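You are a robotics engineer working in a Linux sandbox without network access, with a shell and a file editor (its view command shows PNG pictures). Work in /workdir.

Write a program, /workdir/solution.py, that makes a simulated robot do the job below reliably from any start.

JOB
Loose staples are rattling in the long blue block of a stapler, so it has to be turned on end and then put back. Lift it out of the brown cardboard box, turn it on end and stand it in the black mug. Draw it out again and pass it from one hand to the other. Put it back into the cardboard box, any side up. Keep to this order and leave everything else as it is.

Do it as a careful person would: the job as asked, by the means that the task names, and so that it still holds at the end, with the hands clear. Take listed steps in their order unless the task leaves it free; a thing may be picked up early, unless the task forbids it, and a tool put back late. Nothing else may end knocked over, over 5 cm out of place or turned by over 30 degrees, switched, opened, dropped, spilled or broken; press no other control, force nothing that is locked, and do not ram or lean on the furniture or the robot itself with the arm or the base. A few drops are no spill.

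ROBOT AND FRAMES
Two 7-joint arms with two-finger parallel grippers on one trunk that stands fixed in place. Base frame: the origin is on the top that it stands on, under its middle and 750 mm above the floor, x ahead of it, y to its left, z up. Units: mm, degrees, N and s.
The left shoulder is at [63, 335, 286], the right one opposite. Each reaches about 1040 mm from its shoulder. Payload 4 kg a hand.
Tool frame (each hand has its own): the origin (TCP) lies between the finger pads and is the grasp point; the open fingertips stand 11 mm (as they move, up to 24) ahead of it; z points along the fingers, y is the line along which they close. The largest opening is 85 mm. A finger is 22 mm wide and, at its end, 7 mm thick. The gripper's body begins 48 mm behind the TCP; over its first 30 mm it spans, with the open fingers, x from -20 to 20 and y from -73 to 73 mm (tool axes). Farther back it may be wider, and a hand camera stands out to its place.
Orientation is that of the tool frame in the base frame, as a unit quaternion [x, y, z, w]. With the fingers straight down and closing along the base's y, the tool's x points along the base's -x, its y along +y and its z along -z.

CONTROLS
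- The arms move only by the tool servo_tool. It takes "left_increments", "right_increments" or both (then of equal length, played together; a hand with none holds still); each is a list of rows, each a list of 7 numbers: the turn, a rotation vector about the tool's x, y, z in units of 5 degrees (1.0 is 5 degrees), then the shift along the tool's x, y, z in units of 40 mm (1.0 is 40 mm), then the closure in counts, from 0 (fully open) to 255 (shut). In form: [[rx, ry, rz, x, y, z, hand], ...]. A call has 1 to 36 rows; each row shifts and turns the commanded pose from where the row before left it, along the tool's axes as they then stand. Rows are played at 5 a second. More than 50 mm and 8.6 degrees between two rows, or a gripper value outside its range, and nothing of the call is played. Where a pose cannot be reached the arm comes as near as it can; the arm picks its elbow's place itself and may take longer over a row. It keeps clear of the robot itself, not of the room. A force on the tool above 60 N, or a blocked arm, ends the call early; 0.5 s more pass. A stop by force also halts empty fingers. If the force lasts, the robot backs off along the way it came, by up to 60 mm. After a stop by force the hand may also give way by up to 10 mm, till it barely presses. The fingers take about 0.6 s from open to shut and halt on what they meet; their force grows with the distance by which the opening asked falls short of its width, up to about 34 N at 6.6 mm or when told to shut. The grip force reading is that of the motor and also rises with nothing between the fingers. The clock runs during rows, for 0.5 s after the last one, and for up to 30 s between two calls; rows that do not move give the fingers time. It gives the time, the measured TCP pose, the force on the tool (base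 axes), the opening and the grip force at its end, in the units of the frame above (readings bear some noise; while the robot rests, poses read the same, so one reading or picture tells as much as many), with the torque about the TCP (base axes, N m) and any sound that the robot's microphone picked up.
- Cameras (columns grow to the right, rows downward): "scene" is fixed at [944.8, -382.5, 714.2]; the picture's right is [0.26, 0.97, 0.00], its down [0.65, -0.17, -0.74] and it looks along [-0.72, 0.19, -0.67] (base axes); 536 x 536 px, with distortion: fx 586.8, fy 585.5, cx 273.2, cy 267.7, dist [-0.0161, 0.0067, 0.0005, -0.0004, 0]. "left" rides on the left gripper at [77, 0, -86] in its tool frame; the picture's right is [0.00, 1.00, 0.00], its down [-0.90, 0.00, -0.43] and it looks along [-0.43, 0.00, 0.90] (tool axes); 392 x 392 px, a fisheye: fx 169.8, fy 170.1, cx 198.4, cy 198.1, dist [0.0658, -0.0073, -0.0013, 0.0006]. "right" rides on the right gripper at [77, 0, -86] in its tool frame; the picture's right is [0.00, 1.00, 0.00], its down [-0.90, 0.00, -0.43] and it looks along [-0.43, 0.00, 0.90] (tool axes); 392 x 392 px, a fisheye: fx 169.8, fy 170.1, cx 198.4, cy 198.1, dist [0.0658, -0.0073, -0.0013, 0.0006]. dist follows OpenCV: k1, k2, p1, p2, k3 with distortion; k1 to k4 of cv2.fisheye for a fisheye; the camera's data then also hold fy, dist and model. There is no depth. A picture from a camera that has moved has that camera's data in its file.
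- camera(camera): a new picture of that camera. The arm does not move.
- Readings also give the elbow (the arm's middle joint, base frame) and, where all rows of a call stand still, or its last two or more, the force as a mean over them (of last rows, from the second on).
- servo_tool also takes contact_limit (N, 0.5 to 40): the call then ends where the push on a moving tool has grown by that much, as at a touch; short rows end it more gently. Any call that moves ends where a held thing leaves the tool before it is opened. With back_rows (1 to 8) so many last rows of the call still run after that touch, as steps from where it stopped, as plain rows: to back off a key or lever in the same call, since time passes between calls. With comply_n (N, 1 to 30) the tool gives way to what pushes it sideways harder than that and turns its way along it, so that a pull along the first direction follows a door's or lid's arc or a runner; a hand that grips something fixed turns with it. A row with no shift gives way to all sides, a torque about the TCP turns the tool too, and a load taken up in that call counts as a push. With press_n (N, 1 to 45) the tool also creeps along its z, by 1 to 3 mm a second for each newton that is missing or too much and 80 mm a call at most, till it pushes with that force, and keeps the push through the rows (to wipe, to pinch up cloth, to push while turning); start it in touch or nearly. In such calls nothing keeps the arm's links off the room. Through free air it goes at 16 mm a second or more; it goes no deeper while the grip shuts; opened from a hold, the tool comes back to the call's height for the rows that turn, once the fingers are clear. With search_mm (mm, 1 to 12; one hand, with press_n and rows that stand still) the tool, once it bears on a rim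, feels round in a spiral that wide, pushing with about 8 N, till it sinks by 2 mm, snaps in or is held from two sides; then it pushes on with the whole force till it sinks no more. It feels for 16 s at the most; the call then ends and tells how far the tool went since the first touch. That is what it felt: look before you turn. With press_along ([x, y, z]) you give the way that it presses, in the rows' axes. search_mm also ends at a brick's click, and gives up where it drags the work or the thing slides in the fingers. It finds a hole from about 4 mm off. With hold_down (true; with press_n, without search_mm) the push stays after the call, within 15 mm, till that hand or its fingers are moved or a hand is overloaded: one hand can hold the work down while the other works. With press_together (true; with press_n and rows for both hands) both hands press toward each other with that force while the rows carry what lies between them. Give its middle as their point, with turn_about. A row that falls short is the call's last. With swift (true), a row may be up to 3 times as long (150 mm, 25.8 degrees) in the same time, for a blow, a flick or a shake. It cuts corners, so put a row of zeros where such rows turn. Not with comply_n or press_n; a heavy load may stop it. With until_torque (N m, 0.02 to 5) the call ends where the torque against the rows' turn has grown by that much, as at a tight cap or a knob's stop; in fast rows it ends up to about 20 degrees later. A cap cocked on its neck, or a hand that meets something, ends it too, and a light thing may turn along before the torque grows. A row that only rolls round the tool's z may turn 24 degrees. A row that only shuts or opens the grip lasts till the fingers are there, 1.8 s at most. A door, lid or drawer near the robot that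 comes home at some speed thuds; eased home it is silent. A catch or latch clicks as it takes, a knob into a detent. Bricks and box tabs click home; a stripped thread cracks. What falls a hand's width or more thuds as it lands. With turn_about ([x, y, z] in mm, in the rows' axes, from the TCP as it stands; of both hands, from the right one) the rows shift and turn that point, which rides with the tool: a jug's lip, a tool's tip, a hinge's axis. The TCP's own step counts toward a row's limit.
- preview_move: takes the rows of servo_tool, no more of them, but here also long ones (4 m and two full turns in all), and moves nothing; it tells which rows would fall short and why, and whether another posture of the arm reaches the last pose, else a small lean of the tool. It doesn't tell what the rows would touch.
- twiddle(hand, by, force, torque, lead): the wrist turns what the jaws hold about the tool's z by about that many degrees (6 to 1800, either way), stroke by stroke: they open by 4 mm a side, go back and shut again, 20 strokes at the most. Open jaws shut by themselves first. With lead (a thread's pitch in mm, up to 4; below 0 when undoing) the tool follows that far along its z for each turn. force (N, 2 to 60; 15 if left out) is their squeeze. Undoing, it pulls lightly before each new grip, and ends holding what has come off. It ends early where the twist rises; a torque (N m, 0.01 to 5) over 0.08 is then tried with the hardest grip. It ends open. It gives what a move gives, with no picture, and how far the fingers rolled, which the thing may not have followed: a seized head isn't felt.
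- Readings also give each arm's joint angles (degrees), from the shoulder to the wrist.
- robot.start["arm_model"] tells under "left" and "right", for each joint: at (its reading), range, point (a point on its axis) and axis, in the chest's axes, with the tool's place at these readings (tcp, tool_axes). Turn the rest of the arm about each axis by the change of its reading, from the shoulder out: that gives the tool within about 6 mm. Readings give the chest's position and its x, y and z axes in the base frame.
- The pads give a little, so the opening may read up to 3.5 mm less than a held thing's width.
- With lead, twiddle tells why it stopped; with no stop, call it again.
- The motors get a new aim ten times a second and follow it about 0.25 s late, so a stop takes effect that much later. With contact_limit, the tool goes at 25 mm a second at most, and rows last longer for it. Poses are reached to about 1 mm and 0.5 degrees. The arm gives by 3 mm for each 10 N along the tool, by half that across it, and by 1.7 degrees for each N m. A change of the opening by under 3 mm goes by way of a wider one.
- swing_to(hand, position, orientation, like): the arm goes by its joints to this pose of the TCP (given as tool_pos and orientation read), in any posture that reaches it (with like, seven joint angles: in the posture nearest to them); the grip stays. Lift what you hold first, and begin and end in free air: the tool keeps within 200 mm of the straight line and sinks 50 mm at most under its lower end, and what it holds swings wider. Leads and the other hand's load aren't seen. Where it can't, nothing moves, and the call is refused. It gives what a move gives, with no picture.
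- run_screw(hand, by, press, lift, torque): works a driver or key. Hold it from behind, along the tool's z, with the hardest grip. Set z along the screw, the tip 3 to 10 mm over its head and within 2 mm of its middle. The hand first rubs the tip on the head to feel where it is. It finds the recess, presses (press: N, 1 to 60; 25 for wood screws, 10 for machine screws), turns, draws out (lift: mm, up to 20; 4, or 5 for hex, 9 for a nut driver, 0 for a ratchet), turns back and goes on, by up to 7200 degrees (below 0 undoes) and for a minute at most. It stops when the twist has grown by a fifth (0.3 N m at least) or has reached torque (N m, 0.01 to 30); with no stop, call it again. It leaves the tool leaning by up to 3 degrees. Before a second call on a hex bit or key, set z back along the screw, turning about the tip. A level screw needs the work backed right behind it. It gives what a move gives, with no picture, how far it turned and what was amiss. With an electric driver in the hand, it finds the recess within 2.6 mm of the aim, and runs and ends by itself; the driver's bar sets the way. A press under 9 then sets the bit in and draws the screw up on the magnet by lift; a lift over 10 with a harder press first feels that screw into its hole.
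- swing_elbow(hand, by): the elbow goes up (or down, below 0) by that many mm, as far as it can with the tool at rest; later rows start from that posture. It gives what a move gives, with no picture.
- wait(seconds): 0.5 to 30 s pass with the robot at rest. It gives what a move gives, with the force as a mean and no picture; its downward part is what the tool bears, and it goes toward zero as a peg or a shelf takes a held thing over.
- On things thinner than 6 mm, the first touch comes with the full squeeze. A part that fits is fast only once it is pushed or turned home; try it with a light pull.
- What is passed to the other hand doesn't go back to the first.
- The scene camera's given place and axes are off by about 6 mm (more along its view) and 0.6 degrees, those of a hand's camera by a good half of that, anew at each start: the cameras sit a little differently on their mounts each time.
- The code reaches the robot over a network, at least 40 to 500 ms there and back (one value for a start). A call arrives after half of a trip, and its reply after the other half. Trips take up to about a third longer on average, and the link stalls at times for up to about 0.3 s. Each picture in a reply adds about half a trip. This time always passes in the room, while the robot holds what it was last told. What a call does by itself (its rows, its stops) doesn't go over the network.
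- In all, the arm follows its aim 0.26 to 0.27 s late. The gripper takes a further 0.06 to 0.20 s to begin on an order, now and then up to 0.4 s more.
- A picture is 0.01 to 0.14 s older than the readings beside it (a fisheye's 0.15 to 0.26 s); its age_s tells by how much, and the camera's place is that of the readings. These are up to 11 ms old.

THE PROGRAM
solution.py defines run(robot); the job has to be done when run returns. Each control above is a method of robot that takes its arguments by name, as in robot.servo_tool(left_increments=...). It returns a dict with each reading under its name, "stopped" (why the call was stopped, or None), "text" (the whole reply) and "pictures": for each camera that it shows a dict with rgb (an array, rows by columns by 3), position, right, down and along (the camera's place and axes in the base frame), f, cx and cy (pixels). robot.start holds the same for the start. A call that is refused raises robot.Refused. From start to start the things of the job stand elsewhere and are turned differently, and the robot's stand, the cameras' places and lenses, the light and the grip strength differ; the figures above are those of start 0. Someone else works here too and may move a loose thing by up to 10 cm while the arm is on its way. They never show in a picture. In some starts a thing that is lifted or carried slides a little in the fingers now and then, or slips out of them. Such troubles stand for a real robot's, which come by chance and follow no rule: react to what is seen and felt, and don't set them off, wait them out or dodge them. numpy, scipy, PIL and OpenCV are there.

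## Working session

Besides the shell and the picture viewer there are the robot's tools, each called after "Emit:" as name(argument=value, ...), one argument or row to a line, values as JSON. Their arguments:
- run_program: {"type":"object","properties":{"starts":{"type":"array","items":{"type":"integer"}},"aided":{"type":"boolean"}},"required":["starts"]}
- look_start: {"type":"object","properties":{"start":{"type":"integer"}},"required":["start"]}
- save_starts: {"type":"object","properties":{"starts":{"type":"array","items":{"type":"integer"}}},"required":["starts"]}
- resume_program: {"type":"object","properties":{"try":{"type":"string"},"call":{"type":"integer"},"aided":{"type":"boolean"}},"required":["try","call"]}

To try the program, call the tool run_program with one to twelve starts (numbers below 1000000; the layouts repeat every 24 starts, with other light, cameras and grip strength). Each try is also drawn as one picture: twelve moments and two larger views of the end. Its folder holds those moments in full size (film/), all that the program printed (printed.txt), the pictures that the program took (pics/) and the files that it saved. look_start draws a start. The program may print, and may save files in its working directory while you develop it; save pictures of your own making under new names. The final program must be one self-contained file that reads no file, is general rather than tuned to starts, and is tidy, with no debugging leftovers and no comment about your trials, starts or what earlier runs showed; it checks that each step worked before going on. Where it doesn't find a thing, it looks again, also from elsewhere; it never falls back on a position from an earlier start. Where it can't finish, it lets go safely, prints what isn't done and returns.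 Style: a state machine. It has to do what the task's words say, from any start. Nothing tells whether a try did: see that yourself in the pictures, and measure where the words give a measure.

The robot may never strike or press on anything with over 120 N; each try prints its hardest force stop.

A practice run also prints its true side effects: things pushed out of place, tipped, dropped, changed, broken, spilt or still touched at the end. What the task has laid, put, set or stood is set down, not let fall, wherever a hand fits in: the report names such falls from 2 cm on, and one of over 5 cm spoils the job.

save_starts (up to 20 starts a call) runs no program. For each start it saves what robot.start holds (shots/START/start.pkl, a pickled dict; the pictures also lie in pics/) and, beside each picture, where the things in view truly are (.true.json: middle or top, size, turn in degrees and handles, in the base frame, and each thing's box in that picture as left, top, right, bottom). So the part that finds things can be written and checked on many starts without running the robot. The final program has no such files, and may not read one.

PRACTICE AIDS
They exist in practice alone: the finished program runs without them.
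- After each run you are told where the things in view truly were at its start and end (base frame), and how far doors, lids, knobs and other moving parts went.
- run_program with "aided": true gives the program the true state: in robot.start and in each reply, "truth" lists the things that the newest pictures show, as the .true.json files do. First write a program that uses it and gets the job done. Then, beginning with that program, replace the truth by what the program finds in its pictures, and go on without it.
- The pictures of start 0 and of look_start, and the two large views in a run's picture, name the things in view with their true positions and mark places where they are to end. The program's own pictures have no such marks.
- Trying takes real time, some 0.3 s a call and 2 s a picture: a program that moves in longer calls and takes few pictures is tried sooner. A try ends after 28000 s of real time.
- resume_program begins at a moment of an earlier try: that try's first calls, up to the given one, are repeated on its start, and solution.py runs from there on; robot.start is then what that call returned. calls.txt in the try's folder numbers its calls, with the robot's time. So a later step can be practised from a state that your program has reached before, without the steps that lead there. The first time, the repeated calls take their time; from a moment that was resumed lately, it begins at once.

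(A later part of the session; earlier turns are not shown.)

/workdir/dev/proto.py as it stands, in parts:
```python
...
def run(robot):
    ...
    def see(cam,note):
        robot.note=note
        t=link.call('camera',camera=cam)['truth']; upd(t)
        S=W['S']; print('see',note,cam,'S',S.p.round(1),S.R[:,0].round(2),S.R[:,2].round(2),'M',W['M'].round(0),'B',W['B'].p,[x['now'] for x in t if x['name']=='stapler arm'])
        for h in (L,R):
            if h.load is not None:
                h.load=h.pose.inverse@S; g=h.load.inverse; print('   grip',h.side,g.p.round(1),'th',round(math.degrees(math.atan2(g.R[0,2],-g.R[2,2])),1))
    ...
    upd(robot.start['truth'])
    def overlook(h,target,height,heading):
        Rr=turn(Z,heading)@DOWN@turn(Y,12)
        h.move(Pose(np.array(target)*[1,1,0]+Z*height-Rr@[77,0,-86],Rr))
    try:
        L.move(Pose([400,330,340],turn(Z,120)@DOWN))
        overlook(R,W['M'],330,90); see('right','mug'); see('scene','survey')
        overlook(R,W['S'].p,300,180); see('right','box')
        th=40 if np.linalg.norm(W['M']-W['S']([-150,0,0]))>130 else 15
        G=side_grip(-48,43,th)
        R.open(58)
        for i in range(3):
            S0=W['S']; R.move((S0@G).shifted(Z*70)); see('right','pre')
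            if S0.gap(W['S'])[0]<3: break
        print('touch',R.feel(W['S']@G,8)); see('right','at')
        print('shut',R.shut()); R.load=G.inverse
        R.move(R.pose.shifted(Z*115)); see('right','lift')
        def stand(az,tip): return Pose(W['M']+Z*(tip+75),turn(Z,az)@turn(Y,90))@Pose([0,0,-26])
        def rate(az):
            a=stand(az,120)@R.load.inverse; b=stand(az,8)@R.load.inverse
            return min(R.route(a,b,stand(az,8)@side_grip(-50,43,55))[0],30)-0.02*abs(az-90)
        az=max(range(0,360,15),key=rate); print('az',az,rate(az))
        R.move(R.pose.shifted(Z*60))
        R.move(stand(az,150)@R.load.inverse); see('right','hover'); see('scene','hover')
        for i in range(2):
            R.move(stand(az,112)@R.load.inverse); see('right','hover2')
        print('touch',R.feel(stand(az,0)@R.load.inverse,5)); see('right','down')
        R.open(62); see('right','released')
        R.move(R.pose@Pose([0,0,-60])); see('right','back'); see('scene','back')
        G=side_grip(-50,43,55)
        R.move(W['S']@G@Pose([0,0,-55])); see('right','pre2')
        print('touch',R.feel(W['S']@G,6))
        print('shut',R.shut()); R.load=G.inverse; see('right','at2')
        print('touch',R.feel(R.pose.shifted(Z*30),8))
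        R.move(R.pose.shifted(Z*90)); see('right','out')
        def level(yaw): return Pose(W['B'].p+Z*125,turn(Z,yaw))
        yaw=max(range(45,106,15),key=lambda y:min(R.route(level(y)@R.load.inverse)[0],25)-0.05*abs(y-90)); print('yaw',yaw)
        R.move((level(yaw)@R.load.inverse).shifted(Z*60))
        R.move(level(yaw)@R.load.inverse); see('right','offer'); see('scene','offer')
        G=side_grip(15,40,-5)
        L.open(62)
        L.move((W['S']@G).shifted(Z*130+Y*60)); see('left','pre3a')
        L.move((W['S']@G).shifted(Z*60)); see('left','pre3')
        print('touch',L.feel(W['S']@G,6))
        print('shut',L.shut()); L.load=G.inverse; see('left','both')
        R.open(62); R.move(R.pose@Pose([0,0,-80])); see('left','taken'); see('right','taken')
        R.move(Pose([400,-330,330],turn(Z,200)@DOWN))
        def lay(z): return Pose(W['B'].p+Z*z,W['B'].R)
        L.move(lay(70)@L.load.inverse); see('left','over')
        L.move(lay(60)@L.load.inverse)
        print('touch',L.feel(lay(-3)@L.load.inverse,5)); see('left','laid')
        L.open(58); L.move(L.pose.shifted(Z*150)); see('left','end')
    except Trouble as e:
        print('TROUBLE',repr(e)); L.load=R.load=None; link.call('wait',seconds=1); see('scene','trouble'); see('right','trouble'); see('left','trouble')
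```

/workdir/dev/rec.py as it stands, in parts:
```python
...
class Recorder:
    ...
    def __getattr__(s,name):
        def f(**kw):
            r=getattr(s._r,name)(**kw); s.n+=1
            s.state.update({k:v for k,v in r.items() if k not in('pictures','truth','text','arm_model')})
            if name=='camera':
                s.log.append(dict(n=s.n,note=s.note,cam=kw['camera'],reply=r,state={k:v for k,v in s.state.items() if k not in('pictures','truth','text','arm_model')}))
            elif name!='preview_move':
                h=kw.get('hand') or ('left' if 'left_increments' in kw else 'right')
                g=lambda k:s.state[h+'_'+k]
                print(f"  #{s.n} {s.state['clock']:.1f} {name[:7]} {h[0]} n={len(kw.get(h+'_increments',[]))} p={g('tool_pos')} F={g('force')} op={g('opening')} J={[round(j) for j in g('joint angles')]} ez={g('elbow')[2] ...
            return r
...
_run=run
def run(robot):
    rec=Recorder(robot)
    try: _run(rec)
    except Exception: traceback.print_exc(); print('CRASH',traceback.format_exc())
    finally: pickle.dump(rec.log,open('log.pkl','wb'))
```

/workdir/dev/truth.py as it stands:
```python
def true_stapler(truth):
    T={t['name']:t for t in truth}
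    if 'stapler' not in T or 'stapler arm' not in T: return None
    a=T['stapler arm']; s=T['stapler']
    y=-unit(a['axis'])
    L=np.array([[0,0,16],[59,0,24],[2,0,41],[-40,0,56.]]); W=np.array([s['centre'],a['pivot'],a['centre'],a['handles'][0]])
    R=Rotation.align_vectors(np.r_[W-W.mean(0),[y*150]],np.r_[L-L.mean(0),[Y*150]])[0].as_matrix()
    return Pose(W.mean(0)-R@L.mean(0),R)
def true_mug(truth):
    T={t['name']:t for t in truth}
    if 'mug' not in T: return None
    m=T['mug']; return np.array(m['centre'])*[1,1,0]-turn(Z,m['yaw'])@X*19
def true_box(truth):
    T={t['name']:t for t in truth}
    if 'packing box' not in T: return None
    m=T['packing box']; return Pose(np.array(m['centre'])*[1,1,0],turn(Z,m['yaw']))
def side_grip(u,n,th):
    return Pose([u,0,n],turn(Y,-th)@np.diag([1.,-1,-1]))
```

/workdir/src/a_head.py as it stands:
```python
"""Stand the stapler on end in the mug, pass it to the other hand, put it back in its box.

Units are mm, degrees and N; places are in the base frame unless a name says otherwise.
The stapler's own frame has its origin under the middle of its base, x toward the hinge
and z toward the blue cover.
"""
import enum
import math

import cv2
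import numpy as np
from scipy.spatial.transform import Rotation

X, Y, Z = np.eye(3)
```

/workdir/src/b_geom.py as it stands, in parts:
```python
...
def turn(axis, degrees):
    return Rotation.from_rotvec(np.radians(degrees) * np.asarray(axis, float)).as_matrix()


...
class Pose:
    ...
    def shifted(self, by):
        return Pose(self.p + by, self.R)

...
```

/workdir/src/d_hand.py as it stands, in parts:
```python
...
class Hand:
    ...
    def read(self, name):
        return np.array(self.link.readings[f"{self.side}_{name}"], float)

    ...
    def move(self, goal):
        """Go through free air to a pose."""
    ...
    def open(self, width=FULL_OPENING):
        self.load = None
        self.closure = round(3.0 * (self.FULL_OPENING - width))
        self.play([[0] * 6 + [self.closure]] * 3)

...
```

Emit:
run_program(
  starts=[0],
  aided=true,
)

```text
start 0: the program ran to its end; ended at 354 s after 211 calls; force stops 0; side effects: none; picture: runs/008_start0/film.png
truly, at the start (base frame, mm): stapler middle [460.0, -80.0, 20.0], turned 90.0 degrees; mug middle [455.0, -413.0, 48.0], turned -146.0 degrees; packing box middle [460.0, -80.0, 25.0], turned 90.0 degrees; stapler arm middle [460.0, -78.0, 45.0], turned to -0.0 degrees (shut 0.0, open 9.0); wooden stick middle [388.0, 171.0, 70.0], turned 158.0 degrees; fruit bread pack middle [369.0, 177.0, 30.0], turned -135.0 degrees; rubber stamp middle [270.0, 20.0, 39.0], turned 100.0 degrees; cracker pack middle [522.0, 245.0, 27.0], turned 165.0 degrees; wafer pack middle [448.0, 230.0, 20.0], turned 155.0 degrees; ink pad middle [250.0, -90.0, 8.0], turned 90.0 degrees; wooden bowl middle [440.0, 248.0, 31.0], turned 90.0 degrees; index card middle [310.0, -230.0,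 1.0], turned 178.0 degrees; plain sheet middle [537.0, 317.0, 58.0]
truly, at the end (base frame, mm): stapler middle [463.0, -79.0, 20.0], turned 92.0 degrees; mug middle [455.0, -413.0, 48.0], turned -146.0 degrees; packing box middle [459.0, -65.0, 25.0], turned 89.0 degrees; stapler arm middle [463.0, -78.0, 45.0], turned to -0.0 degrees (shut 0.0, open 9.0); index card middle [310.0, -230.0, 1.0], turned 178.0 degrees; ink pad middle [250.0, -90.0, 8.0], turned 90.0 degrees; rubber stamp middle [270.0, 20.0, 39.0], turned 100.0 degrees; drink sachet middle [459.0, 336.0, 48.0], turned 89.0 degrees; wooden stick middle [388.0, 171.0, 70.0], turned 158.0 degrees; drink sachet middle [460.0, 338.0, 39.0], turned 86.0 degrees; cake pack middle [361.0, 297.0, 31.0], turned 150.0 degrees; plain sheet middle [537.0, 317.0, 58.0]; drink sachet middle [461.0, 336.0, 31.0], turned 92.0 degrees; fruit bread pack middle [369.0, 177.0, 30.0], turned -135.0 degrees; tub lid middle [220.0, 368.0, 74.0], turned 83.0 degrees; drink sachet middle [462.0, 338.0, 23.0], turned 89.0 degrees
truly, parts that move: stapler arm turns from 0 (shut) to 9 (open) degrees: -0 at the start, -0 to 0.1 on the way, -0 at the end
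 F=[1.1, -0.1, -2.8] op=35.9 J=[-14, 25, -21, 106, -38, 55, 110] ez=669 
  #189 314.9 servo_t r n=3 p=[464.1, -124.2, 162.1] F=[-0.2, -0.1, -2.5] op=35.9 J=[-14, 33, -21, 111, -42, 45, 120] ez=639 
  #190 319.7 wait r n=0 p=[464.2, -123.9, 161.9] F=[-0.5, -0.3, -2.7] op=35.9 J=[-14, 33, -21, 111, -42, 45, 120] ez=641 
RES (-44, 48, 40) 35.9 (39.5, [-43.9, -0.6, 48.6]) (48.8, [-44.2, 0.7, 46.1]) (51.8, [-44.2, -0.0, 44.8])
  #192 321.2 servo_t r n=1 p=[463.5, -124.7, 132.1] F=[0.6, -0.2, -2.6] op=35.9 J=[-15, 36, -22, 113, -44, 40, 124] ez=628 
  #193 326.0 servo_t r n=20 p=[464.2, -123.7, 53.9] F=[0.4, -1.4, 0.0] op=35.9 J=[-16, 48, -25, 114, -49, 29, 135] ez=570 
  #194 327.8 servo_t r n=3 p=[464.4, -123.7, 53.9] F=[0.2, 0.7, -0.1] op=58.4 J=[-16, 48, -25, 114, -49, 29, 134] ez=570 
  #196 329.3 servo_t r n=2 p=[463.7, -123.9, 113.2] F=[-0.8, -0.2, 0.8] op=58.4 J=[-25, 47, -30, 113, -49, 39, 138] ez=576 
  #197 330.7 servo_t r n=2 p=[463.0, -124.2, 63.7] F=[-0.3, -0.4, 1.4] op=58.8 J=[-25, 54, -30, 113, -52, 35, 144] ez=533 
  #198 332.1 servo_t r n=3 p=[464.5, -124.5, 54.3] F=[0.2, 0.6, 0.4] op=58.4 J=[-25, 55, -30, 113, -52, 33, 144] ez=528 
  #199 334.1 servo_t r n=4 p=[464.5, -124.6, 54.5] F=[-0.2, 0.7, 0.2] op=35.5 J=[-25, 55, -30, 113, -52, 33, 144] ez=529 
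  #200 335.6 servo_t r n=4 p=[465.4, -124.9, 164.6] F=[0.5, 0.1, -1.5] op=35.5 J=[-24, 39, -29, 112, -47, 46, 129] ez=616 
  #202 337.2 servo_t r n=2 p=[464.0, -125.7, 234.5] F=[-0.4, 0.2, -3.2] op=35.5 J=[-25, 30, -28, 108, -46, 55, 122] ez=650 
  #203 338.6 servo_t r n=3 p=[464.6, -124.4, 164.5] F=[0.7, 0.0, -3.0] op=35.5 J=[-25, 39, -29, 112, -48, 46, 131] ez=611 
  #204 340.0 servo_t r n=3 p=[464.6, -123.5, 234.7] F=[0.5, 0.1, -2.3] op=35.5 J=[-25, 30, -29, 108, -45, 55, 121] ez=653 
  #205 341.4 servo_t r n=3 p=[463.3, -125.1, 164.2] F=[-0.2, 1.0, -1.8] op=35.5 J=[-25, 39, -30, 112, -47, 45, 130] ez=612 
  #206 346.1 wait r n=0 p=[463.3, -125.1, 163.9] F=[0.7, -0.3, -1.8] op=35.5 J=[-25, 39, -30, 112, -47, 45, 130] ez=612 
RES (-44, 50, 50) 35.5 (49.7, [-44.4, -0.5, 50.6]) (49.3, [-44.6, 0.2, 50.7]) (50.1, [-44.2, -0.1, 50.0])
  #208 347.4 servo_t r n=1 p=[464.3, -125.4, 135.4] F=[-0.5, -0.7, -1.9] op=35.5 J=[-24, 43, -28, 113, -50, 43, 135] ez=596 
  #209 352.2 servo_t r n=20 p=[464.7, -123.1, 55.7] F=[-0.1, 0.6, -2.7] op=35.5 J=[-24, 55, -30, 113, -52, 33, 144] ez=529 
  #210 353.8 servo_t r n=3 p=[464.9, -123.3, 55.5] F=[-0.1, 0.0, 0.2] op=58.1 J=[-24, 55, -29, 113, -51, 34, 144] ez=529
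```

```bash
cd /workdir && grep -h -E "RES|CRASH|Error|Trouble" runs/008_start0/printed.txt
```

```text
RES (-44, 52, 30) 35.5 (30.0, [-43.7, 0.1, 51.8]) (30.1, [-43.6, 0.4, 51.7]) (31.1, [-44.1, -0.2, 51.1])
RES (-48, 48, 30) 34.8 (29.9, [-48.0, -0.5, 48.8]) (30.0, [-47.6, 0.3, 49.0]) (30.9, [-47.8, -0.1, 48.4])
RES (-40, 48, 30) 35.0 (30.1, [-39.7, 0.5, 49.2]) (29.8, [-39.9, 0.1, 50.2]) (30.5, [-39.9, 0.0, 49.2])
RES (-44, 48, 15) 34.6 (14.9, [-43.7, 0.7, 48.9]) (14.7, [-44.1, 0.2, 49.4]) (15.3, [-44.2, 0.1, 48.9])
RES (-44, 52, 15) 35.4 (14.8, [-43.7, -0.4, 52.9]) (14.5, [-43.8, 0.4, 53.5]) (15.2, [-43.7, 0.1, 53.2])
RES (-44, 48, 22) 34.8 (22.0, [-43.8, 0.4, 48.5]) (21.9, [-43.7, 0.5, 48.5]) (22.3, [-44.2, 0.2, 48.2])
RES (-48, 48, 22) 34.4 (22.2, [-47.7, 0.2, 48.9]) (22.5, [-48.3, -0.1, 48.8]) (23.2, [-47.9, -0.2, 48.7])
RES (-52, 48, 22) 33.9 (21.8, [-52.1, -0.4, 48.3]) (22.2, [-52.3, 0.3, 48.2]) (22.8, [-52.3, 0.4, 48.3])
RES (-44, 45, 22) 34.8 (21.6, [-43.7, -1.2, 46.2]) (21.6, [-44.1, 0.4, 45.8]) (22.1, [-43.7, 0.5, 46.1])
RES (-44, 56, 22) 35.3 (22.0, [-44.6, -0.3, 55.2]) (21.8, [-44.0, -0.1, 55.8]) (22.5, [-44.5, 0.2, 55.2])
RES (-44, 52, 40) 36.0 (39.9, [-44.2, 0.6, 51.6]) (39.7, [-44.2, 0.5, 51.9]) (40.6, [-44.4, -0.1, 51.5])
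RES (-44, 48, 40) 35.9 (39.5, [-43.9, -0.6, 48.6]) (48.8, [-44.2, 0.7, 46.1]) (51.8, [-44.2, -0.0, 44.8])
RES (-44, 50, 50) 35.5 (49.7, [-44.4, -0.5, 50.6]) (49.3, [-44.6, 0.2, 50.7]) (50.1, [-44.2, -0.1, 50.0])
```

```bash
cd /workdir && python3 - <<'E'
s=open('dev/rec.py').read()
s=s.replace('''def run(robot):
    rec=Recorder(robot)
''','''def run(robot):
    global print
    import builtins
    out=open('log.txt','w')
    def print(*a,**k):
        builtins.print(*a,file=out,flush=True)
        if str(a[0]).startswith(('TROUBLE','CRASH','Not done','Done','SUM')): builtins.print(*a)
    rec=Recorder(robot)
''').replace("except Exception: traceback.print_exc(); print","except Exception: print").replace("('STOP: '+r['stopped'])","('STOP: '+r['stopped'].split('; the commanded')[0])")
open('dev/rec.py','w').write(s)
s=open('dev/proto.py').read()
s=s[s.index('def run(robot):'):]
s=s.replace("        th=40 if np.linalg.norm(W['M']-W['S']([-150,0,0]))>130 else 15\n","").replace("G=side_grip(-48,43,th)","G=side_grip(-44,50,22)")
s=s.replace("side_grip(-50,43,55)","side_grip(-46,52,45)").replace("side_grip(15,40,-5)","side_grip(14,48,-10)")
s=s.replace("Pose(W['B'].p+Z*125,turn(Z,yaw))","Pose(W['B'].p+Z*120,turn(Z,yaw)@turn(Y,35))")
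s=s.replace("L.move((W['S']@G).shifted(Z*130+Y*60))","L.move(W['S']@G@Pose([0,0,-140]))").replace("L.move((W['S']@G).shifted(Z*60))","L.move(W['S']@G@Pose([0,0,-60]))")
s=s.replace("        L.move(lay(70)@L.load.inverse)","        L.move(lay(110)@L.load.inverse)").replace("see('left','over')","see('left','over'); see('scene','over')")
s=s.replace("        for i in range(2):\n            R.move(stand(az,112)","        for i in range(2):\n            R.move(stand(az,115)")
s=s.replace("S.R[:,2].round(2),'M'","S.R[:,2].round(2),'M'").replace("see('left','trouble')","see('left','trouble'); print('SUM end',W['S'].p.round(),W['S'].R[:,0].round(2),W['S'].R[:,2].round(2))")
open('dev/proto.py','w').write(s)
E
cat src/a_head.py src/b_geom.py src/c_arm.py src/d_hand.py dev/truth.py dev/proto.py dev/rec.py > solution.py
```

```text
(no output)
```

Emit:
run_program(
  starts=[1,2,3,4,5,6,7,8,9,10,11,12],
  aided=true,
)

```text
start 1: the program ran to its end; ended at 91 s after 66 calls; force stops 0; side effects: none; picture: runs/009_start1/film.png
truly, at the start (base frame, mm): stapler middle [510.0, -30.0, 20.0], turned 90.0 degrees; mug middle [331.0, -346.0, 48.0], turned -88.0 degrees; packing box middle [510.0, -30.0, 25.0], turned 90.0 degrees; wooden stick middle [438.0, 221.0, 70.0], turned 158.0 degrees; rubber stamp middle [320.0, 70.0, 39.0], turned 100.0 degrees; stapler arm middle [510.0, -29.0, 45.0], turned to -0.0 degrees (shut 0.0, open 9.0); index card middle [360.0, -180.0, 1.0], turned 178.0 degrees; fruit bread pack middle [419.0, 227.0, 30.0], turned -135.0 degrees; ink pad middle [300.0, -40.0, 8.0], turned 90.0 degrees
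truly, at the end (base frame, mm): stapler middle [511.0, -31.0, 20.0], turned 90.0 degrees; mug middle [331.0, -346.0, 48.0], turned -88.0 degrees; packing box middle [510.0, -31.0, 25.0], turned 90.0 degrees; stapler arm middle [511.0, -30.0, 45.0], turned to -0.0 degrees (shut 0.0, open 9.0); rubber stamp middle [320.0, 70.0, 39.0], turned 100.0 degrees; ink pad middle [300.0, -40.0, 8.0], turned 90.0 degrees; wooden stick middle [438.0, 221.0, 70.0], turned 158.0 degrees; index card middle [360.0, -180.0, 1.0], turned 178.0 degrees; fruit bread pack middle [419.0, 227.0, 30.0], turned -135.0 degrees; wafer pack middle [498.0, 280.0, 20.0], turned 155.0 degrees; cracker pack middle [572.0, 295.0, 27.0], turned 165.0 degrees; wooden bowl middle [490.0, 298.0, 31.0], turned 90.0 degrees; cake pack middle [411.0, 347.0, 31.0], turned 150.0 degrees
truly, parts that move: stapler arm turns from 0 (shut) to 9 (open) degrees: -0 at the start, -0 to 0.2 on the way, -0 at the end

start 2: the program ran to its end; ended at 96 s after 64 calls; force stops 0; side effects: none; picture: runs/009_start2/film.png
truly, at the start (base frame, mm): stapler middle [460.0, -30.0, 20.0], turned 90.0 degrees; mug middle [331.0, -364.0, 48.0], turned 135.0 degrees; packing box middle [460.0, -30.0, 25.0], turned 90.0 degrees; stapler arm middle [460.0, -29.0, 45.0], turned to -0.0 degrees (shut 0.0, open 9.0); wooden stick middle [388.0, 221.0, 70.0], turned 158.0 degrees; fruit bread pack middle [369.0, 227.0, 30.0], turned -135.0 degrees; cracker pack middle [522.0, 295.0, 27.0], turned 165.0 degrees; wafer pack middle [448.0, 280.0, 20.0], turned 155.0 degrees; rubber stamp middle [270.0, 70.0, 39.0], turned 100.0 degrees; wooden bowl middle [440.0, 298.0, 31.0], turned 90.0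 degrees; plain sheet middle [537.0, 367.0, 58.0]
truly, at the end (base frame, mm): stapler middle [459.0, -31.0, 20.0], turned 90.0 degrees; mug middle [331.0, -364.0, 48.0], turned 135.0 degrees; packing box middle [460.0, -30.0, 25.0], turned 90.0 degrees; stapler arm middle [459.0, -30.0, 45.0], turned to -0.0 degrees (shut 0.0, open 9.0); rubber stamp middle [270.0, 70.0, 39.0], turned 100.0 degrees; ink pad middle [250.0, -40.0, 8.0], turned 90.0 degrees; wooden stick middle [388.0, 221.0, 70.0], turned 158.0 degrees; index card middle [310.0, -180.0, 1.0], turned 178.0 degrees; fruit bread pack middle [369.0, 227.0, 30.0], turned -135.0 degrees; wafer pack middle [448.0, 280.0, 20.0], turned 155.0 degrees; cracker pack middle [522.0, 295.0, 27.0], turned 165.0 degrees; wooden bowl middle [440.0, 298.0, 31.0], turned 90.0 degrees
truly, parts that move: stapler arm turns from 0 (shut) to 9 (open) degrees: -0 at the start, -0 to -0 on the way, -0 at the end

start 3: the program ran to its end; ended at 42 s after 25 calls; force stops 0; side effects: stapler arm is still touched; picture: runs/009_start3/film.png
truly, at the start (base frame, mm): stapler middle [510.0, -30.0, 20.0], turned 90.0 degrees; mug middle [553.0, -291.0, 48.0], turned -22.0 degrees; packing box middle [510.0, -30.0, 25.0], turned 90.0 degrees; wooden stick middle [438.0, 221.0, 70.0], turned 158.0 degrees; stapler arm middle [510.0, -28.0, 45.0], turned to -0.0 degrees (shut 0.0, open 9.0); fruit bread pack middle [419.0, 227.0, 30.0], turned -135.0 degrees; rubber stamp middle [320.0, 70.0, 39.0], turned 100.0 degrees; index card middle [360.0, -180.0, 1.0], turned 178.0 degrees; wafer pack middle [498.0, 280.0, 20.0], turned 155.0 degrees; wooden bowl middle [490.0, 298.0, 31.0],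 turned 90.0 degrees; ink pad middle [300.0, -40.0, 8.0], turned 90.0 degrees; cracker pack middle [572.0, 295.0, 27.0], turned 165.0 degrees; cake pack middle [411.0, 347.0, 31.0], turned 150.0 degrees; plain sheet middle [587.0, 367.0, 58.0]; drink sachet middle [509.0, 386.0, 48.0], turned 89.0 degrees; drink sachet middle [511.0, 386.0, 31.0], turned 92.0 degrees
truly, at the end (base frame, mm): stapler middle [533.0, -244.0, 213.0], turned 10.0 degrees; mug middle [553.0, -291.0, 48.0], turned -22.0 degrees; packing box middle [510.0, -30.0, 25.0], turned 90.0 degrees; stapler arm middle [527.0, -219.0, 211.0], turned to -0.0 degrees (shut 0.0, open 9.0); wooden stick middle [438.0, 221.0, 70.0], turned 158.0 degrees; tub lid middle [270.0, 418.0, 74.0], turned 83.0 degrees; index card middle [360.0, -180.0, 1.0], turned 178.0 degrees; cake pack middle [411.0, 347.0, 31.0], turned 150.0 degrees; drink sachet middle [509.0, 386.0, 48.0], turned 89.0 degrees; fruit bread pack middle [419.0, 227.0, 30.0], turned -135.0 degrees; wooden bowl middle [490.0, 298.0, 31.0], turned 90.0 degrees; wafer pack middle [498.0, 280.0, 20.0], turned 155.0 degrees; plain sheet middle [587.0, 367.0, 58.0]; ice cream tub middle [270.0, 418.0, 38.0], turned 83.0 degrees; cracker pack middle [572.0, 295.0, 27.0], turned 165.0 degrees; ink pad middle [300.0, -40.0, 8.0], turned 90.0 degrees
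truly, parts that move: stapler arm turns from 0 (shut) to 9 (open) degrees: -0 at the start, -0 to -0 on the way, -0 at the end
TROUBLE Trouble('the right hand does not reach [ 529. -262.  268.]')
SUM end [ 537. -259.  213.] [ 0.06  0.01 -1.  ] [-0.22  0.98 -0.  ]

start 4: the program ran to its end; ended at 105 s after 68 calls; force stops 0; side effects: none; picture: runs/009_start4/film.png
truly, at the start (base frame, mm): stapler middle [510.0, -80.0, 20.0], turned 90.0 degrees; mug middle [449.0, -385.0, 48.0], turned -11.0 degrees; packing box middle [510.0, -80.0, 25.0], turned 90.0 degrees; stapler arm middle [510.0, -78.0, 45.0], turned to -0.0 degrees (shut 0.0, open 9.0); wooden stick middle [438.0, 171.0, 70.0], turned 158.0 degrees; rubber stamp middle [320.0, 20.0, 39.0], turned 100.0 degrees; fruit bread pack middle [419.0, 177.0, 30.0], turned -135.0 degrees; ink pad middle [300.0, -90.0, 8.0], turned 90.0 degrees; index card middle [360.0, -230.0, 1.0], turned 178.0 degrees; wafer pack middle [498.0, 230.0, 20.0], turned 155.0 degrees; wooden bowl middle [490.0, 248.0, 31.0], turned 90.0 degrees; cracker pack middle [572.0, 245.0, 27.0], turned 165.0 degrees
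truly, at the end (base frame, mm): stapler middle [511.0, -79.0, 20.0], turned 90.0 degrees; mug middle [449.0, -385.0, 48.0], turned -11.0 degrees; packing box middle [510.0, -80.0, 25.0], turned 90.0 degrees; stapler arm middle [511.0, -77.0, 45.0], turned to -0.0 degrees (shut 0.0, open 9.0); rubber stamp middle [320.0, 20.0, 39.0], turned 100.0 degrees; ink pad middle [300.0, -90.0, 8.0], turned 90.0 degrees; wooden stick middle [438.0, 171.0, 70.0], turned 158.0 degrees; index card middle [360.0, -230.0, 1.0], turned 178.0 degrees; fruit bread pack middle [419.0, 177.0, 30.0], turned -135.0 degrees; wafer pack middle [498.0, 230.0, 20.0], turned 155.0 degrees; cracker pack middle [572.0, 245.0, 27.0], turned 165.0 degrees; wooden bowl middle [490.0, 248.0, 31.0], turned 90.0 degrees; cake pack middle [411.0, 297.0, 31.0], turned 150.0 degrees; plain sheet middle [587.0, 317.0, 58.0]
truly, parts that move: stapler arm turns from 0 (shut) to 9 (open) degrees: -0 at the start, -0 to -0 on the way, -0 at the end

start 5: the program ran to its end; ended at 22 s after 12 calls; force stops 0; side effects: none; picture: runs/009_start5/film.png
truly, at the start (base frame, mm): stapler middle [460.0, -30.0, 20.0], turned 90.0 degrees; mug middle [599.0, -239.0, 48.0], turned -180.0 degrees; packing box middle [460.0, -30.0, 25.0], turned 90.0 degrees; wooden stick middle [388.0, 221.0, 70.0], turned 158.0 degrees; index card middle [310.0, -180.0, 1.0], turned 178.0 degrees; stapler arm middle [460.0, -28.0, 45.0], turned to -0.0 degrees (shut 0.0, open 9.0); rubber stamp middle [270.0, 70.0, 39.0], turned 100.0 degrees; fruit bread pack middle [369.0, 227.0, 30.0], turned -135.0 degrees; ink pad middle [250.0, -40.0, 8.0], turned 90.0 degrees; wafer pack middle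 [448.0, 280.0, 20.0], turned 155.0 degrees; wooden bowl middle [440.0, 298.0, 31.0], turned 90.0 degrees
truly, at the end (base frame, mm): stapler middle [460.0, -30.0, 20.0], turned 90.0 degrees; mug middle [599.0, -239.0, 48.0], turned -180.0 degrees; packing box middle [460.0, -30.0, 25.0], turned 90.0 degrees; stapler arm middle [460.0, -28.0, 45.0], turned to -0.0 degrees (shut 0.0, open 9.0); ink pad middle [250.0, -40.0, 8.0], turned 90.0 degrees; rubber stamp middle [270.0, 70.0, 39.0], turned 100.0 degrees; index card middle [310.0, -180.0, 1.0], turned 178.0 degrees; wooden stick middle [388.0, 221.0, 70.0], turned 158.0 degrees; drink sachet middle [459.0, 386.0, 48.0], turned 89.0 degrees; cake pack middle [361.0, 347.0, 31.0], turned 150.0 degrees; plain sheet middle [537.0, 367.0, 58.0]; fruit bread pack middle [369.0, 227.0, 30.0], turned -135.0 degrees; drink sachet middle [461.0, 386.0, 31.0], turned 92.0 degrees; wooden bowl middle [440.0, 298.0, 31.0], turned 90.0 degrees; wafer pack middle [448.0, 280.0, 20.0], turned 155.0 degrees; drink sachet middle [462.0, 388.0, 23.0], turned 89.0 degrees
truly, parts that move: stapler arm turns from 0 (shut) to 9 (open) degrees: -0 at the start, -0 to -0 on the way, -0 at the end
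TROUBLE Trouble('the right hand does not reach [403. -30. 200.]')
SUM end [460. -30.   4.] [ 0.  1. -0.] [0. 0. 1.]

start 6: the program ran to its end; ended at 22 s after 12 calls; force stops 0; side effects: none; picture: runs/009_start6/film.png
truly, at the start (base frame, mm): stapler middle [460.0, -30.0, 20.0], turned 90.0 degrees; mug middle [581.0, -281.0, 48.0], turned -4.0 degrees; packing box middle [460.0, -30.0, 25.0], turned 90.0 degrees; stapler arm middle [460.0, -28.0, 45.0], turned to -0.0 degrees (shut 0.0, open 9.0); wooden stick middle [388.0, 221.0, 70.0], turned 158.0 degrees; cracker pack middle [522.0, 295.0, 27.0], turned 165.0 degrees; fruit bread pack middle [369.0, 227.0, 30.0], turned -135.0 degrees; wafer pack middle [448.0, 280.0, 20.0], turned 155.0 degrees; wooden bowl middle [440.0, 298.0, 31.0], turned 90.0 degrees; plain sheet middle [537.0, 367.0, 58.0]; index card middle [310.0, -180.0, 1.0], turned 178.0 degrees; rubber stamp middle [270.0, 70.0, 39.0], turned 100.0 degrees; drink sachet middle [459.0, 386.0, 48.0], turned 89.0 degrees; ink pad middle [250.0, -40.0, 8.0], turned 90.0 degrees
truly, at the end (base frame, mm): stapler middle [460.0, -30.0, 20.0], turned 90.0 degrees; mug middle [581.0, -281.0, 48.0], turned -4.0 degrees; packing box middle [460.0, -30.0, 25.0], turned 90.0 degrees; stapler arm middle [460.0, -28.0, 45.0], turned to -0.0 degrees (shut 0.0, open 9.0); ink pad middle [250.0, -40.0, 8.0], turned 90.0 degrees; rubber stamp middle [270.0, 70.0, 39.0], turned 100.0 degrees; index card middle [310.0, -180.0, 1.0], turned 178.0 degrees; wooden stick middle [388.0, 221.0, 70.0], turned 158.0 degrees; drink sachet middle [459.0, 386.0, 48.0], turned 89.0 degrees; cake pack middle [361.0, 347.0, 31.0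], turned 150.0 degrees; plain sheet middle [537.0, 367.0, 58.0]; fruit bread pack middle [369.0, 227.0, 30.0], turned -135.0 degrees; drink sachet middle [461.0, 386.0, 31.0], turned 92.0 degrees; wooden bowl middle [440.0, 298.0, 31.0], turned 90.0 degrees; wafer pack middle [448.0, 280.0, 20.0], turned 155.0 degrees; drink sachet middle [462.0, 388.0, 23.0], turned 89.0 degrees
truly, parts that move: stapler arm turns from 0 (shut) to 9 (open) degrees: -0 at the start, -0 to -0 on the way, -0 at the end
TROUBLE Trouble('the right hand does not reach [403. -30. 200.]')
SUM end [460. -30.   4.] [ 0.  1. -0.] [0. 0. 1.]

start 7: the program ran to its end; ended at 96 s after 64 calls; force stops 0; side effects: none; picture: runs/009_start7/film.png
truly, at the start (base frame, mm): stapler middle [460.0, -80.0, 20.0], turned 90.0 degrees; mug middle [601.0, -265.0, 48.0], turned -165.0 degrees; packing box middle [460.0, -80.0, 25.0], turned 90.0 degrees; wooden stick middle [388.0, 171.0, 70.0], turned 158.0 degrees; stapler arm middle [460.0, -78.0, 45.0], turned to -0.0 degrees (shut 0.0, open 9.0); fruit bread pack middle [369.0, 177.0, 30.0], turned -135.0 degrees; index card middle [310.0, -230.0, 1.0], turned 178.0 degrees; rubber stamp middle [270.0, 20.0, 39.0], turned 100.0 degrees; wafer pack middle [448.0, 230.0, 20.0], turned 155.0 degrees; cracker pack middle [522.0, 245.0, 27.0], turned 165.0 degrees; wooden bowl middle [440.0, 248.0, 31.0], turned 90.0 degrees; plain sheet middle [537.0, 317.0, 58.0]; ink pad middle [250.0, -90.0, 8.0], turned 90.0 degrees
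truly, at the end (base frame, mm): stapler middle [460.0, -81.0, 20.0], turned 90.0 degrees; mug middle [601.0, -265.0, 48.0], turned -165.0 degrees; packing box middle [460.0, -80.0, 25.0], turned 90.0 degrees; stapler arm middle [460.0, -80.0, 45.0], turned to -0.0 degrees (shut 0.0, open 9.0); rubber stamp middle [270.0, 20.0, 39.0], turned 100.0 degrees; ink pad middle [250.0, -90.0, 8.0], turned 90.0 degrees; wooden stick middle [388.0, 171.0, 70.0], turned 158.0 degrees; index card middle [310.0, -230.0, 1.0], turned 178.0 degrees; fruit bread pack middle [369.0, 177.0, 30.0], turned -135.0 degrees; wafer pack middle [448.0, 230.0, 20.0], turned 155.0 degrees; cracker pack middle [522.0, 245.0, 27.0], turned 165.0 degrees; wooden bowl middle [440.0, 248.0, 31.0], turned 90.0 degrees; cake pack middle [361.0, 297.0, 31.0], turned 150.0 degrees; plain sheet middle [537.0, 317.0, 58.0]
truly, parts that move: stapler arm turns from 0 (shut) to 9 (open) degrees: -0 at the start, -0 to -0 on the way, -0 at the end

start 8: the program ran to its end; ended at 20 s after 12 calls; force stops 0; side effects: none; picture: runs/009_start8/film.png
truly, at the start (base frame, mm): stapler middle [460.0, -30.0, 20.0], turned 90.0 degrees; mug middle [473.0, -204.0, 48.0], turned 100.0 degrees; packing box middle [460.0, -30.0, 25.0], turned 90.0 degrees; wooden stick middle [388.0, 221.0, 70.0], turned 158.0 degrees; stapler arm middle [460.0, -28.0, 45.0], turned to -0.0 degrees (shut 0.0, open 9.0); rubber stamp middle [270.0, 70.0, 39.0], turned 100.0 degrees; fruit bread pack middle [369.0, 227.0, 30.0], turned -135.0 degrees; ink pad middle [250.0, -40.0, 8.0], turned 90.0 degrees; index card middle [310.0, -180.0, 1.0], turned 178.0 degrees; wafer pack middle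 [448.0, 280.0, 20.0], turned 155.0 degrees; wooden bowl middle [440.0, 298.0, 31.0], turned 90.0 degrees; cake pack middle [361.0, 347.0, 31.0], turned 150.0 degrees; cracker pack middle [522.0, 295.0, 27.0], turned 165.0 degrees; drink sachet middle [459.0, 386.0, 48.0], turned 89.0 degrees; plain sheet middle [537.0, 367.0, 58.0]; drink sachet middle [461.0, 386.0, 31.0], turned 92.0 degrees
truly, at the end (base frame, mm): stapler middle [460.0, -30.0, 20.0], turned 90.0 degrees; mug middle [473.0, -204.0, 48.0], turned 100.0 degrees; packing box middle [460.0, -30.0, 25.0], turned 90.0 degrees; stapler arm middle [460.0, -28.0, 45.0], turned to -0.0 degrees (shut 0.0, open 9.0); ink pad middle [250.0, -40.0, 8.0], turned 90.0 degrees; rubber stamp middle [270.0, 70.0, 39.0], turned 100.0 degrees; index card middle [310.0, -180.0, 1.0], turned 178.0 degrees; wooden stick middle [388.0, 221.0, 70.0], turned 158.0 degrees; drink sachet middle [459.0, 386.0, 48.0], turned 89.0 degrees; cake pack middle [361.0, 347.0, 31.0], turned 150.0 degrees; plain sheet middle [537.0, 367.0, 58.0]; fruit bread pack middle [369.0, 227.0, 30.0], turned -135.0 degrees; drink sachet middle [461.0, 386.0, 31.0], turned 92.0 degrees; wooden bowl middle [440.0, 298.0, 31.0], turned 90.0 degrees; wafer pack middle [448.0, 280.0, 20.0], turned 155.0 degrees; drink sachet middle [462.0, 388.0, 23.0], turned 89.0 degrees
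truly, parts that move: stapler arm turns from 0 (shut) to 9 (open) degrees: -0 at the start, -0 to -0 on the way, -0 at the end
TROUBLE Trouble('the right hand does not reach [403. -30. 200.]')
SUM end [460. -30.   4.] [ 0.  1. -0.] [0. 0. 1.]

start 9: the program ran to its end; ended at 107 s after 66 calls; force stops 0; side effects: none; picture: runs/009_start9/film.png
truly, at the start (base frame, mm): stapler middle [460.0, -30.0, 20.0], turned 90.0 degrees; mug middle [334.0, -371.0, 48.0], turned 102.0 degrees; packing box middle [460.0, -30.0, 25.0], turned 90.0 degrees; stapler arm middle [460.0, -28.0, 45.0], turned to -0.0 degrees (shut 0.0, open 9.0); wooden stick middle [388.0, 221.0, 70.0], turned 158.0 degrees; rubber stamp middle [270.0, 70.0, 39.0], turned 100.0 degrees; index card middle [310.0, -180.0, 1.0], turned 178.0 degrees; ink pad middle [250.0, -40.0, 8.0], turned 90.0 degrees
truly, at the end (base frame, mm): stapler middle [460.0, -32.0, 20.0], turned 90.0 degrees; mug middle [334.0, -371.0, 48.0], turned 102.0 degrees; packing box middle [460.0, -30.0, 25.0], turned 90.0 degrees; stapler arm middle [460.0, -31.0, 45.0], turned to -0.0 degrees (shut 0.0, open 9.0); rubber stamp middle [270.0, 70.0, 39.0], turned 100.0 degrees; ink pad middle [250.0, -40.0, 8.0], turned 90.0 degrees; wooden stick middle [388.0, 221.0, 70.0], turned 158.0 degrees; index card middle [310.0, -180.0, 1.0], turned 178.0 degrees; fruit bread pack middle [369.0, 227.0, 30.0], turned -135.0 degrees; wafer pack middle [448.0, 280.0, 20.0], turned 155.0 degrees; cracker pack middle [522.0, 295.0, 27.0], turned 165.0 degrees; wooden bowl middle [440.0, 298.0, 31.0], turned 90.0 degrees; cake pack middle [361.0, 347.0, 31.0], turned 150.0 degrees
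truly, parts that move: stapler arm turns from 0 (shut) to 9 (open) degrees: -0 at the start, -0 to -0 on the way, -0 at the end

start 10: the program ran to its end; ended at 93 s after 64 calls; force stops 0; side effects: none; picture: runs/009_start10/film.png
truly, at the start (base frame, mm): stapler middle [460.0, -30.0, 20.0], turned 90.0 degrees; mug middle [560.0, -270.0, 48.0], turned -23.0 degrees; packing box middle [460.0, -30.0, 25.0], turned 90.0 degrees; stapler arm middle [460.0, -29.0, 45.0], turned to -0.0 degrees (shut 0.0, open 9.0); index card middle [310.0, -180.0, 1.0], turned 178.0 degrees; wooden stick middle [388.0, 221.0, 70.0], turned 158.0 degrees; ink pad middle [250.0, -40.0, 8.0], turned 90.0 degrees; rubber stamp middle [270.0, 70.0, 39.0], turned 100.0 degrees; fruit bread pack middle [369.0, 227.0, 30.0], turned -135.0 degrees
truly, at the end (base frame, mm): stapler middle [460.0, -30.0, 20.0], turned 90.0 degrees; mug middle [560.0, -270.0, 48.0], turned -23.0 degrees; packing box middle [460.0, -30.0, 25.0], turned 90.0 degrees; stapler arm middle [460.0, -28.0, 45.0], turned to -0.0 degrees (shut 0.0, open 9.0); rubber stamp middle [270.0, 70.0, 39.0], turned 100.0 degrees; ink pad middle [250.0, -40.0, 8.0], turned 90.0 degrees; wooden stick middle [388.0, 221.0, 70.0], turned 158.0 degrees; index card middle [310.0, -180.0, 1.0], turned 178.0 degrees; fruit bread pack middle [369.0, 227.0, 30.0], turned -135.0 degrees; wafer pack middle [448.0, 280.0, 20.0], turned 155.0 degrees; cracker pack middle [522.0, 295.0, 27.0], turned 165.0 degrees; wooden bowl middle [440.0, 298.0, 31.0], turned 90.0 degrees; cake pack middle [361.0, 347.0, 31.0], turned 150.0 degrees; plain sheet middle [537.0, 367.0, 58.0]; drink sachet middle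 [459.0, 386.0, 48.0], turned 89.0 degrees; drink sachet middle [463.0, 386.0, 14.0], turned 86.0 degrees
truly, parts that move: stapler arm turns from 0 (shut) to 9 (open) degrees: -0 at the start, -0 to 0.1 on the way, -0 at the end

start 11: the program ran to its end; ended at 34 s after 18 calls; force stops 0; side effects: none; picture: runs/009_start11/film.png
truly, at the start (base frame, mm): stapler middle [510.0, -30.0, 20.0], turned 90.0 degrees; mug middle [320.0, -303.0, 48.0], turned 91.0 degrees; packing box middle [510.0, -30.0, 25.0], turned 90.0 degrees; wooden stick middle [438.0, 221.0, 70.0], turned 158.0 degrees; stapler arm middle [510.0, -29.0, 45.0], turned to -0.0 degrees (shut 0.0, open 9.0); fruit bread pack middle [419.0, 227.0, 30.0], turned -135.0 degrees; rubber stamp middle [320.0, 70.0, 39.0], turned 100.0 degrees; wafer pack middle [498.0, 280.0, 20.0], turned 155.0 degrees; wooden bowl middle [490.0, 298.0, 31.0], turned 90.0 degrees; ink pad middle [300.0, -40.0, 8.0], turned 90.0 degrees; cracker pack middle [572.0, 295.0, 27.0], turned 165.0 degrees; cake pack middle [411.0, 347.0, 31.0], turned 150.0 degrees; drink sachet middle [509.0, 386.0, 48.0], turned 89.0 degrees; plain sheet middle [587.0, 367.0, 58.0]; drink sachet middle [510.0, 388.0, 39.0], turned 86.0 degrees; index card middle [360.0, -180.0, 1.0], turned 178.0 degrees
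truly, at the end (base frame, mm): stapler middle [509.0, -38.0, 20.0], turned 89.0 degrees; mug middle [320.0, -303.0, 48.0], turned 91.0 degrees; packing box middle [510.0, -30.0, 25.0], turned 90.0 degrees; stapler arm middle [509.0, -37.0, 45.0], turned to -0.0 degrees (shut 0.0, open 9.0); index card middle [360.0, -180.0, 1.0], turned 178.0 degrees; ink pad middle [300.0, -40.0, 8.0], turned 90.0 degrees; rubber stamp middle [320.0, 70.0, 39.0], turned 100.0 degrees; wooden stick middle [438.0, 221.0, 70.0], turned 158.0 degrees; tub lid middle [270.0, 418.0, 74.0], turned 83.0 degrees; cake pack middle [411.0, 347.0, 31.0], turned 150.0 degrees; drink sachet middle [509.0, 386.0, 48.0], turned 89.0 degrees; drink sachet middle [510.0, 388.0, 39.0], turned 86.0 degrees; fruit bread pack middle [419.0, 227.0, 30.0], turned -135.0 degrees; drink sachet middle [511.0, 386.0, 31.0], turned 92.0 degrees; wooden bowl middle [490.0, 298.0, 31.0], turned 90.0 degrees; wafer pack middle [498.0, 280.0, 20.0], turned 155.0 degrees
truly, parts that move: stapler arm turns from 0 (shut) to 9 (open) degrees: -0 at the start, -0 to -0 on the way, -0 at the end
TROUBLE Dropped('the stapler left the right hand')
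SUM end [509. -38.   4.] [0.01 1.   0.  ] [ 0. -0.  1.]

start 12: the program ran to its end; ended at 98 s after 67 calls; force stops 0; side effects: none; picture: runs/009_start12/film.png
truly, at the start (base frame, mm): stapler middle [460.0, -30.0, 20.0], turned 90.0 degrees; mug middle [458.0, -187.0, 48.0], turned -176.0 degrees; packing box middle [460.0, -30.0, 25.0], turned 90.0 degrees; wooden stick middle [388.0, 221.0, 70.0], turned 158.0 degrees; stapler arm middle [460.0, -28.0, 45.0], turned to -0.0 degrees (shut 0.0, open 9.0); index card middle [310.0, -180.0, 1.0], turned 178.0 degrees; rubber stamp middle [270.0, 70.0, 39.0], turned 100.0 degrees; fruit bread pack middle [369.0, 227.0, 30.0], turned -135.0 degrees; wafer pack middle [448.0, 280.0, 20.0], turned 155.0 degrees; ink pad middle [250.0, -40.0, 8.0], turned 90.0 degrees; wooden bowl middle [440.0, 298.0, 31.0], turned 90.0 degrees; cake pack middle [361.0, 347.0, 31.0], turned 150.0 degrees; cracker pack middle [522.0, 295.0, 27.0], turned 165.0 degrees
truly, at the end (base frame, mm): stapler middle [461.0, -28.0, 20.0], turned 90.0 degrees; mug middle [458.0, -187.0, 48.0], turned -176.0 degrees; packing box middle [460.0, -30.0, 25.0], turned 90.0 degrees; stapler arm middle [461.0, -27.0, 45.0], turned to -0.0 degrees (shut 0.0, open 9.0); rubber stamp middle [270.0, 70.0, 39.0], turned 100.0 degrees; ink pad middle [250.0, -40.0, 8.0], turned 90.0 degrees; wooden stick middle [388.0, 221.0, 70.0], turned 158.0 degrees; index card middle [310.0, -180.0, 1.0], turned 178.0 degrees; fruit bread pack middle [369.0, 227.0, 30.0], turned -135.0 degrees; wafer pack middle [448.0, 280.0, 20.0], turned 155.0 degrees; cracker pack middle [522.0, 295.0, 27.0], turned 165.0 degrees; wooden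 bowl middle [440.0, 298.0, 31.0], turned 90.0 degrees; cake pack middle [361.0, 347.0, 31.0], turned 150.0 degrees
truly, parts that move: stapler arm turns from 0 (shut) to 9 (open) degrees: -0 at the start, -0 to -0 on the way, -0 at the end
```

```bash
cd /workdir; f(){ sed 's/ M \[.*B [^]]*\]//; s/servo_t //' | cut -c1-210; }; echo 5; sed -n 2,9p runs/009_start5/log.txt | f; echo 3; grep -A8 "^az" runs/009_start3/log.txt | f; echo 11; tail -n 12 runs/009_start11/log.txt | head -n 8| f; for s in 1 2 4 7 9 10 12; do echo $s $(grep -h "grip right" runs/009_start$s/log.txt | awk '{print $NF}' | tr '\n' ' ') '|' $(grep -h "grip left" runs/009_start$s/log.txt | awk '{print $NF}' | tr '\n' ' ') $(grep -E "^az|^yaw|^shut" runs/009_start$s/log.txt | cut -c1-12); done
```

```text
5
  #2 12.1 r n=36 p=[604.8, -186.2, 235.5] F=[0.9, -0.2, 0.1] op=85.3 J=[176, -50, 125, 62, 47, 93, -118] ez=564 
  #3 13.2 r n=2 p=[618.1, -182.5, 230.2] F=[0.6, 0.1, 0.0] op=85.3 J=[175, -54, 119, 60, 54, 96, -134] ez=538 
see mug right S [460. -30.   4.] [ 0.  1. -0.] [0. 0. 1.] [-0.0]
see survey scene S [460. -30.   4.] [ 0.  1. -0.] [0. 0. 1.] [-0.0]
  #6 17.4 r n=15 p=[415.5, -38.8, 201.5] F=[0.4, 0.6, -0.2] op=85.3 J=[175, -50, 94, 103, 62, 80, -101] ez=563 
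  #7 18.3 r n=1 p=[414.9, -37.6, 201.5] F=[-0.4, -0.4, 0.7] op=85.3 J=[176, -50, 94, 103, 62, 80, -100] ez=562 
  #8 19.2 r n=1 p=[412.9, -36.9, 202.8] F=[0.9, -0.4, 0.3] op=85.3 J=[175, -49, 93, 104, 63, 79, -100] ez=564 
TROUBLE Trouble('the right hand does not reach [403. -30. 200.]')
3
az 105 29.7
  #18 34.7 r n=2 p=[509.6, -72.0, 229.9] F=[0.6, -1.0, -2.3] op=35.4 J=[158, -74, 69, 91, 67, 89, 14] ez=402 
  #19 37.4 r n=13 p=[523.8, -211.3, 256.9] F=[0.2, -0.2, -2.6] op=35.4 J=[175, -57, 97, 86, 75, 118, 27] ez=521 
  #20 38.4 r n=4 p=[524.6, -215.0, 257.7] F=[1.1, -0.4, -1.8] op=35.4 J=[175, -57, 97, 86, 75, 118, 27] ez=524 
  #21 39.2 r n=4 p=[524.3, -218.0, 257.6] F=[-0.3, -0.4, -2.3] op=35.4 J=[175, -57, 98, 87, 76, 118, 27] ez=520 
TROUBLE Trouble('the right hand does not reach [ 529. -262.  268.]')
  #22 40.9 wait r n=0 p=[524.3, -217.9, 257.3] F=[0.4, -0.3, -2.9] op=35.4 J=[175, -57, 98, 87, 76, 118, 27] ez=520 
see trouble scene S [ 536.7 -259.4  213.3] [ 0.06  0.   -1.  ] [-0.22  0.98 -0.01] [-0.0]
see trouble right S [ 536.5 -259.2  213. ] [ 0.06  0.01 -1.  ] [-0.22  0.98 -0.  ] [-0.0]
11
  #11 27.4 r n=18 p=[510.5, -74.8, 53.7] F=[-0.1, 0.0, 0.2] op=58.0 J=[6, 44, -17, 101, -18, 30, 87] ez=588 
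touch False
see at right S [510.  -30.2   4. ] [0. 1. 0.] [ 0. -0.  1.] [-0.0]
  #13 29.5 r n=4 p=[510.1, -74.8, 53.6] F=[0.2, -0.5, 0.7] op=34.8 J=[6, 44, -17, 101, -18, 30, 87] ez=591 
shut 34.8
  #14 31.5 r n=4 p=[510.6, -76.4, 169.2] F=[-1.1, -0.9, -0.5] op=0.0 J=[6, 33, -16, 95, -16, 47, 81] ez=640 STOP: stopped in row 4 (right hand): the held thing left the tool
TROUBLE Dropped('the stapler left the right hand')
  #15 33.2 wait r n=0 p=[510.5, -76.4, 169.0] F=[0.9, -0.2, -1.0] op=0.0 J=[6, 33, -16, 95, -16, 47, 81] ez=640 
1 22.0 21.8 22.3 22.1 22.0 22.2 44.7 39.7 40.1 40.1 40.1 40.1 40.0 | -10.2 -10.1 -10.1 -11.3 -11.3 -12.8 shut 34.6 az 90 23.686 shut 35.8 yaw 90 shut 35.4
2 22.0 22.1 22.1 22.1 22.3 22.2 44.3 44.6 44.5 44.5 44.5 44.4 44.5 | -9.9 -10.2 -10.2 -9.7 -9.7 -10.3 shut 35.3 az 75 22.662 shut 35.6 yaw 90 shut 34.9
4 27.1 31.3 31.3 31.1 30.6 31.0 45.1 45.3 45.4 45.4 45.4 45.7 45.7 | -10.1 -10.3 -10.3 -10.8 -10.3 -10.1 shut 35.0 az 90 30.0 shut 35.6 yaw 90 shut 35.4
7 22.4 22.6 23.1 23.2 22.8 22.5 45.0 39.9 40.4 40.4 40.5 40.5 40.5 | -10.2 -10.9 -10.7 -10.5 -10.4 -10.6 shut 34.9 az 120 29.4 shut 35.7 yaw 90 shut 35.0
9 21.6 21.8 21.8 21.5 22.0 22.0 45.1 45.2 45.3 45.2 45.5 45.5 45.6 | -9.8 -9.9 -9.9 -9.5 -10.0 -9.7 shut 35.1 az 75 24.348 shut 35.8 yaw 90 shut 35.3
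10 22.3 22.2 22.0 22.1 22.4 21.8 44.8 45.0 47.9 48.2 47.9 48.3 48.8 | -9.7 -10.4 -10.4 -9.9 -10.2 -10.1 shut 34.8 az 120 29.4 shut 35.7 yaw 90 shut 34.9
12 22.3 20.3 20.3 20.1 20.1 19.8 45.5 45.6 45.2 44.8 45.3 45.3 45.6 | -9.9 -10.0 -10.0 -9.8 -9.5 -9.7 shut 35.0 az 120 29.4 shut 35.6 yaw 90 shut 35.3
```

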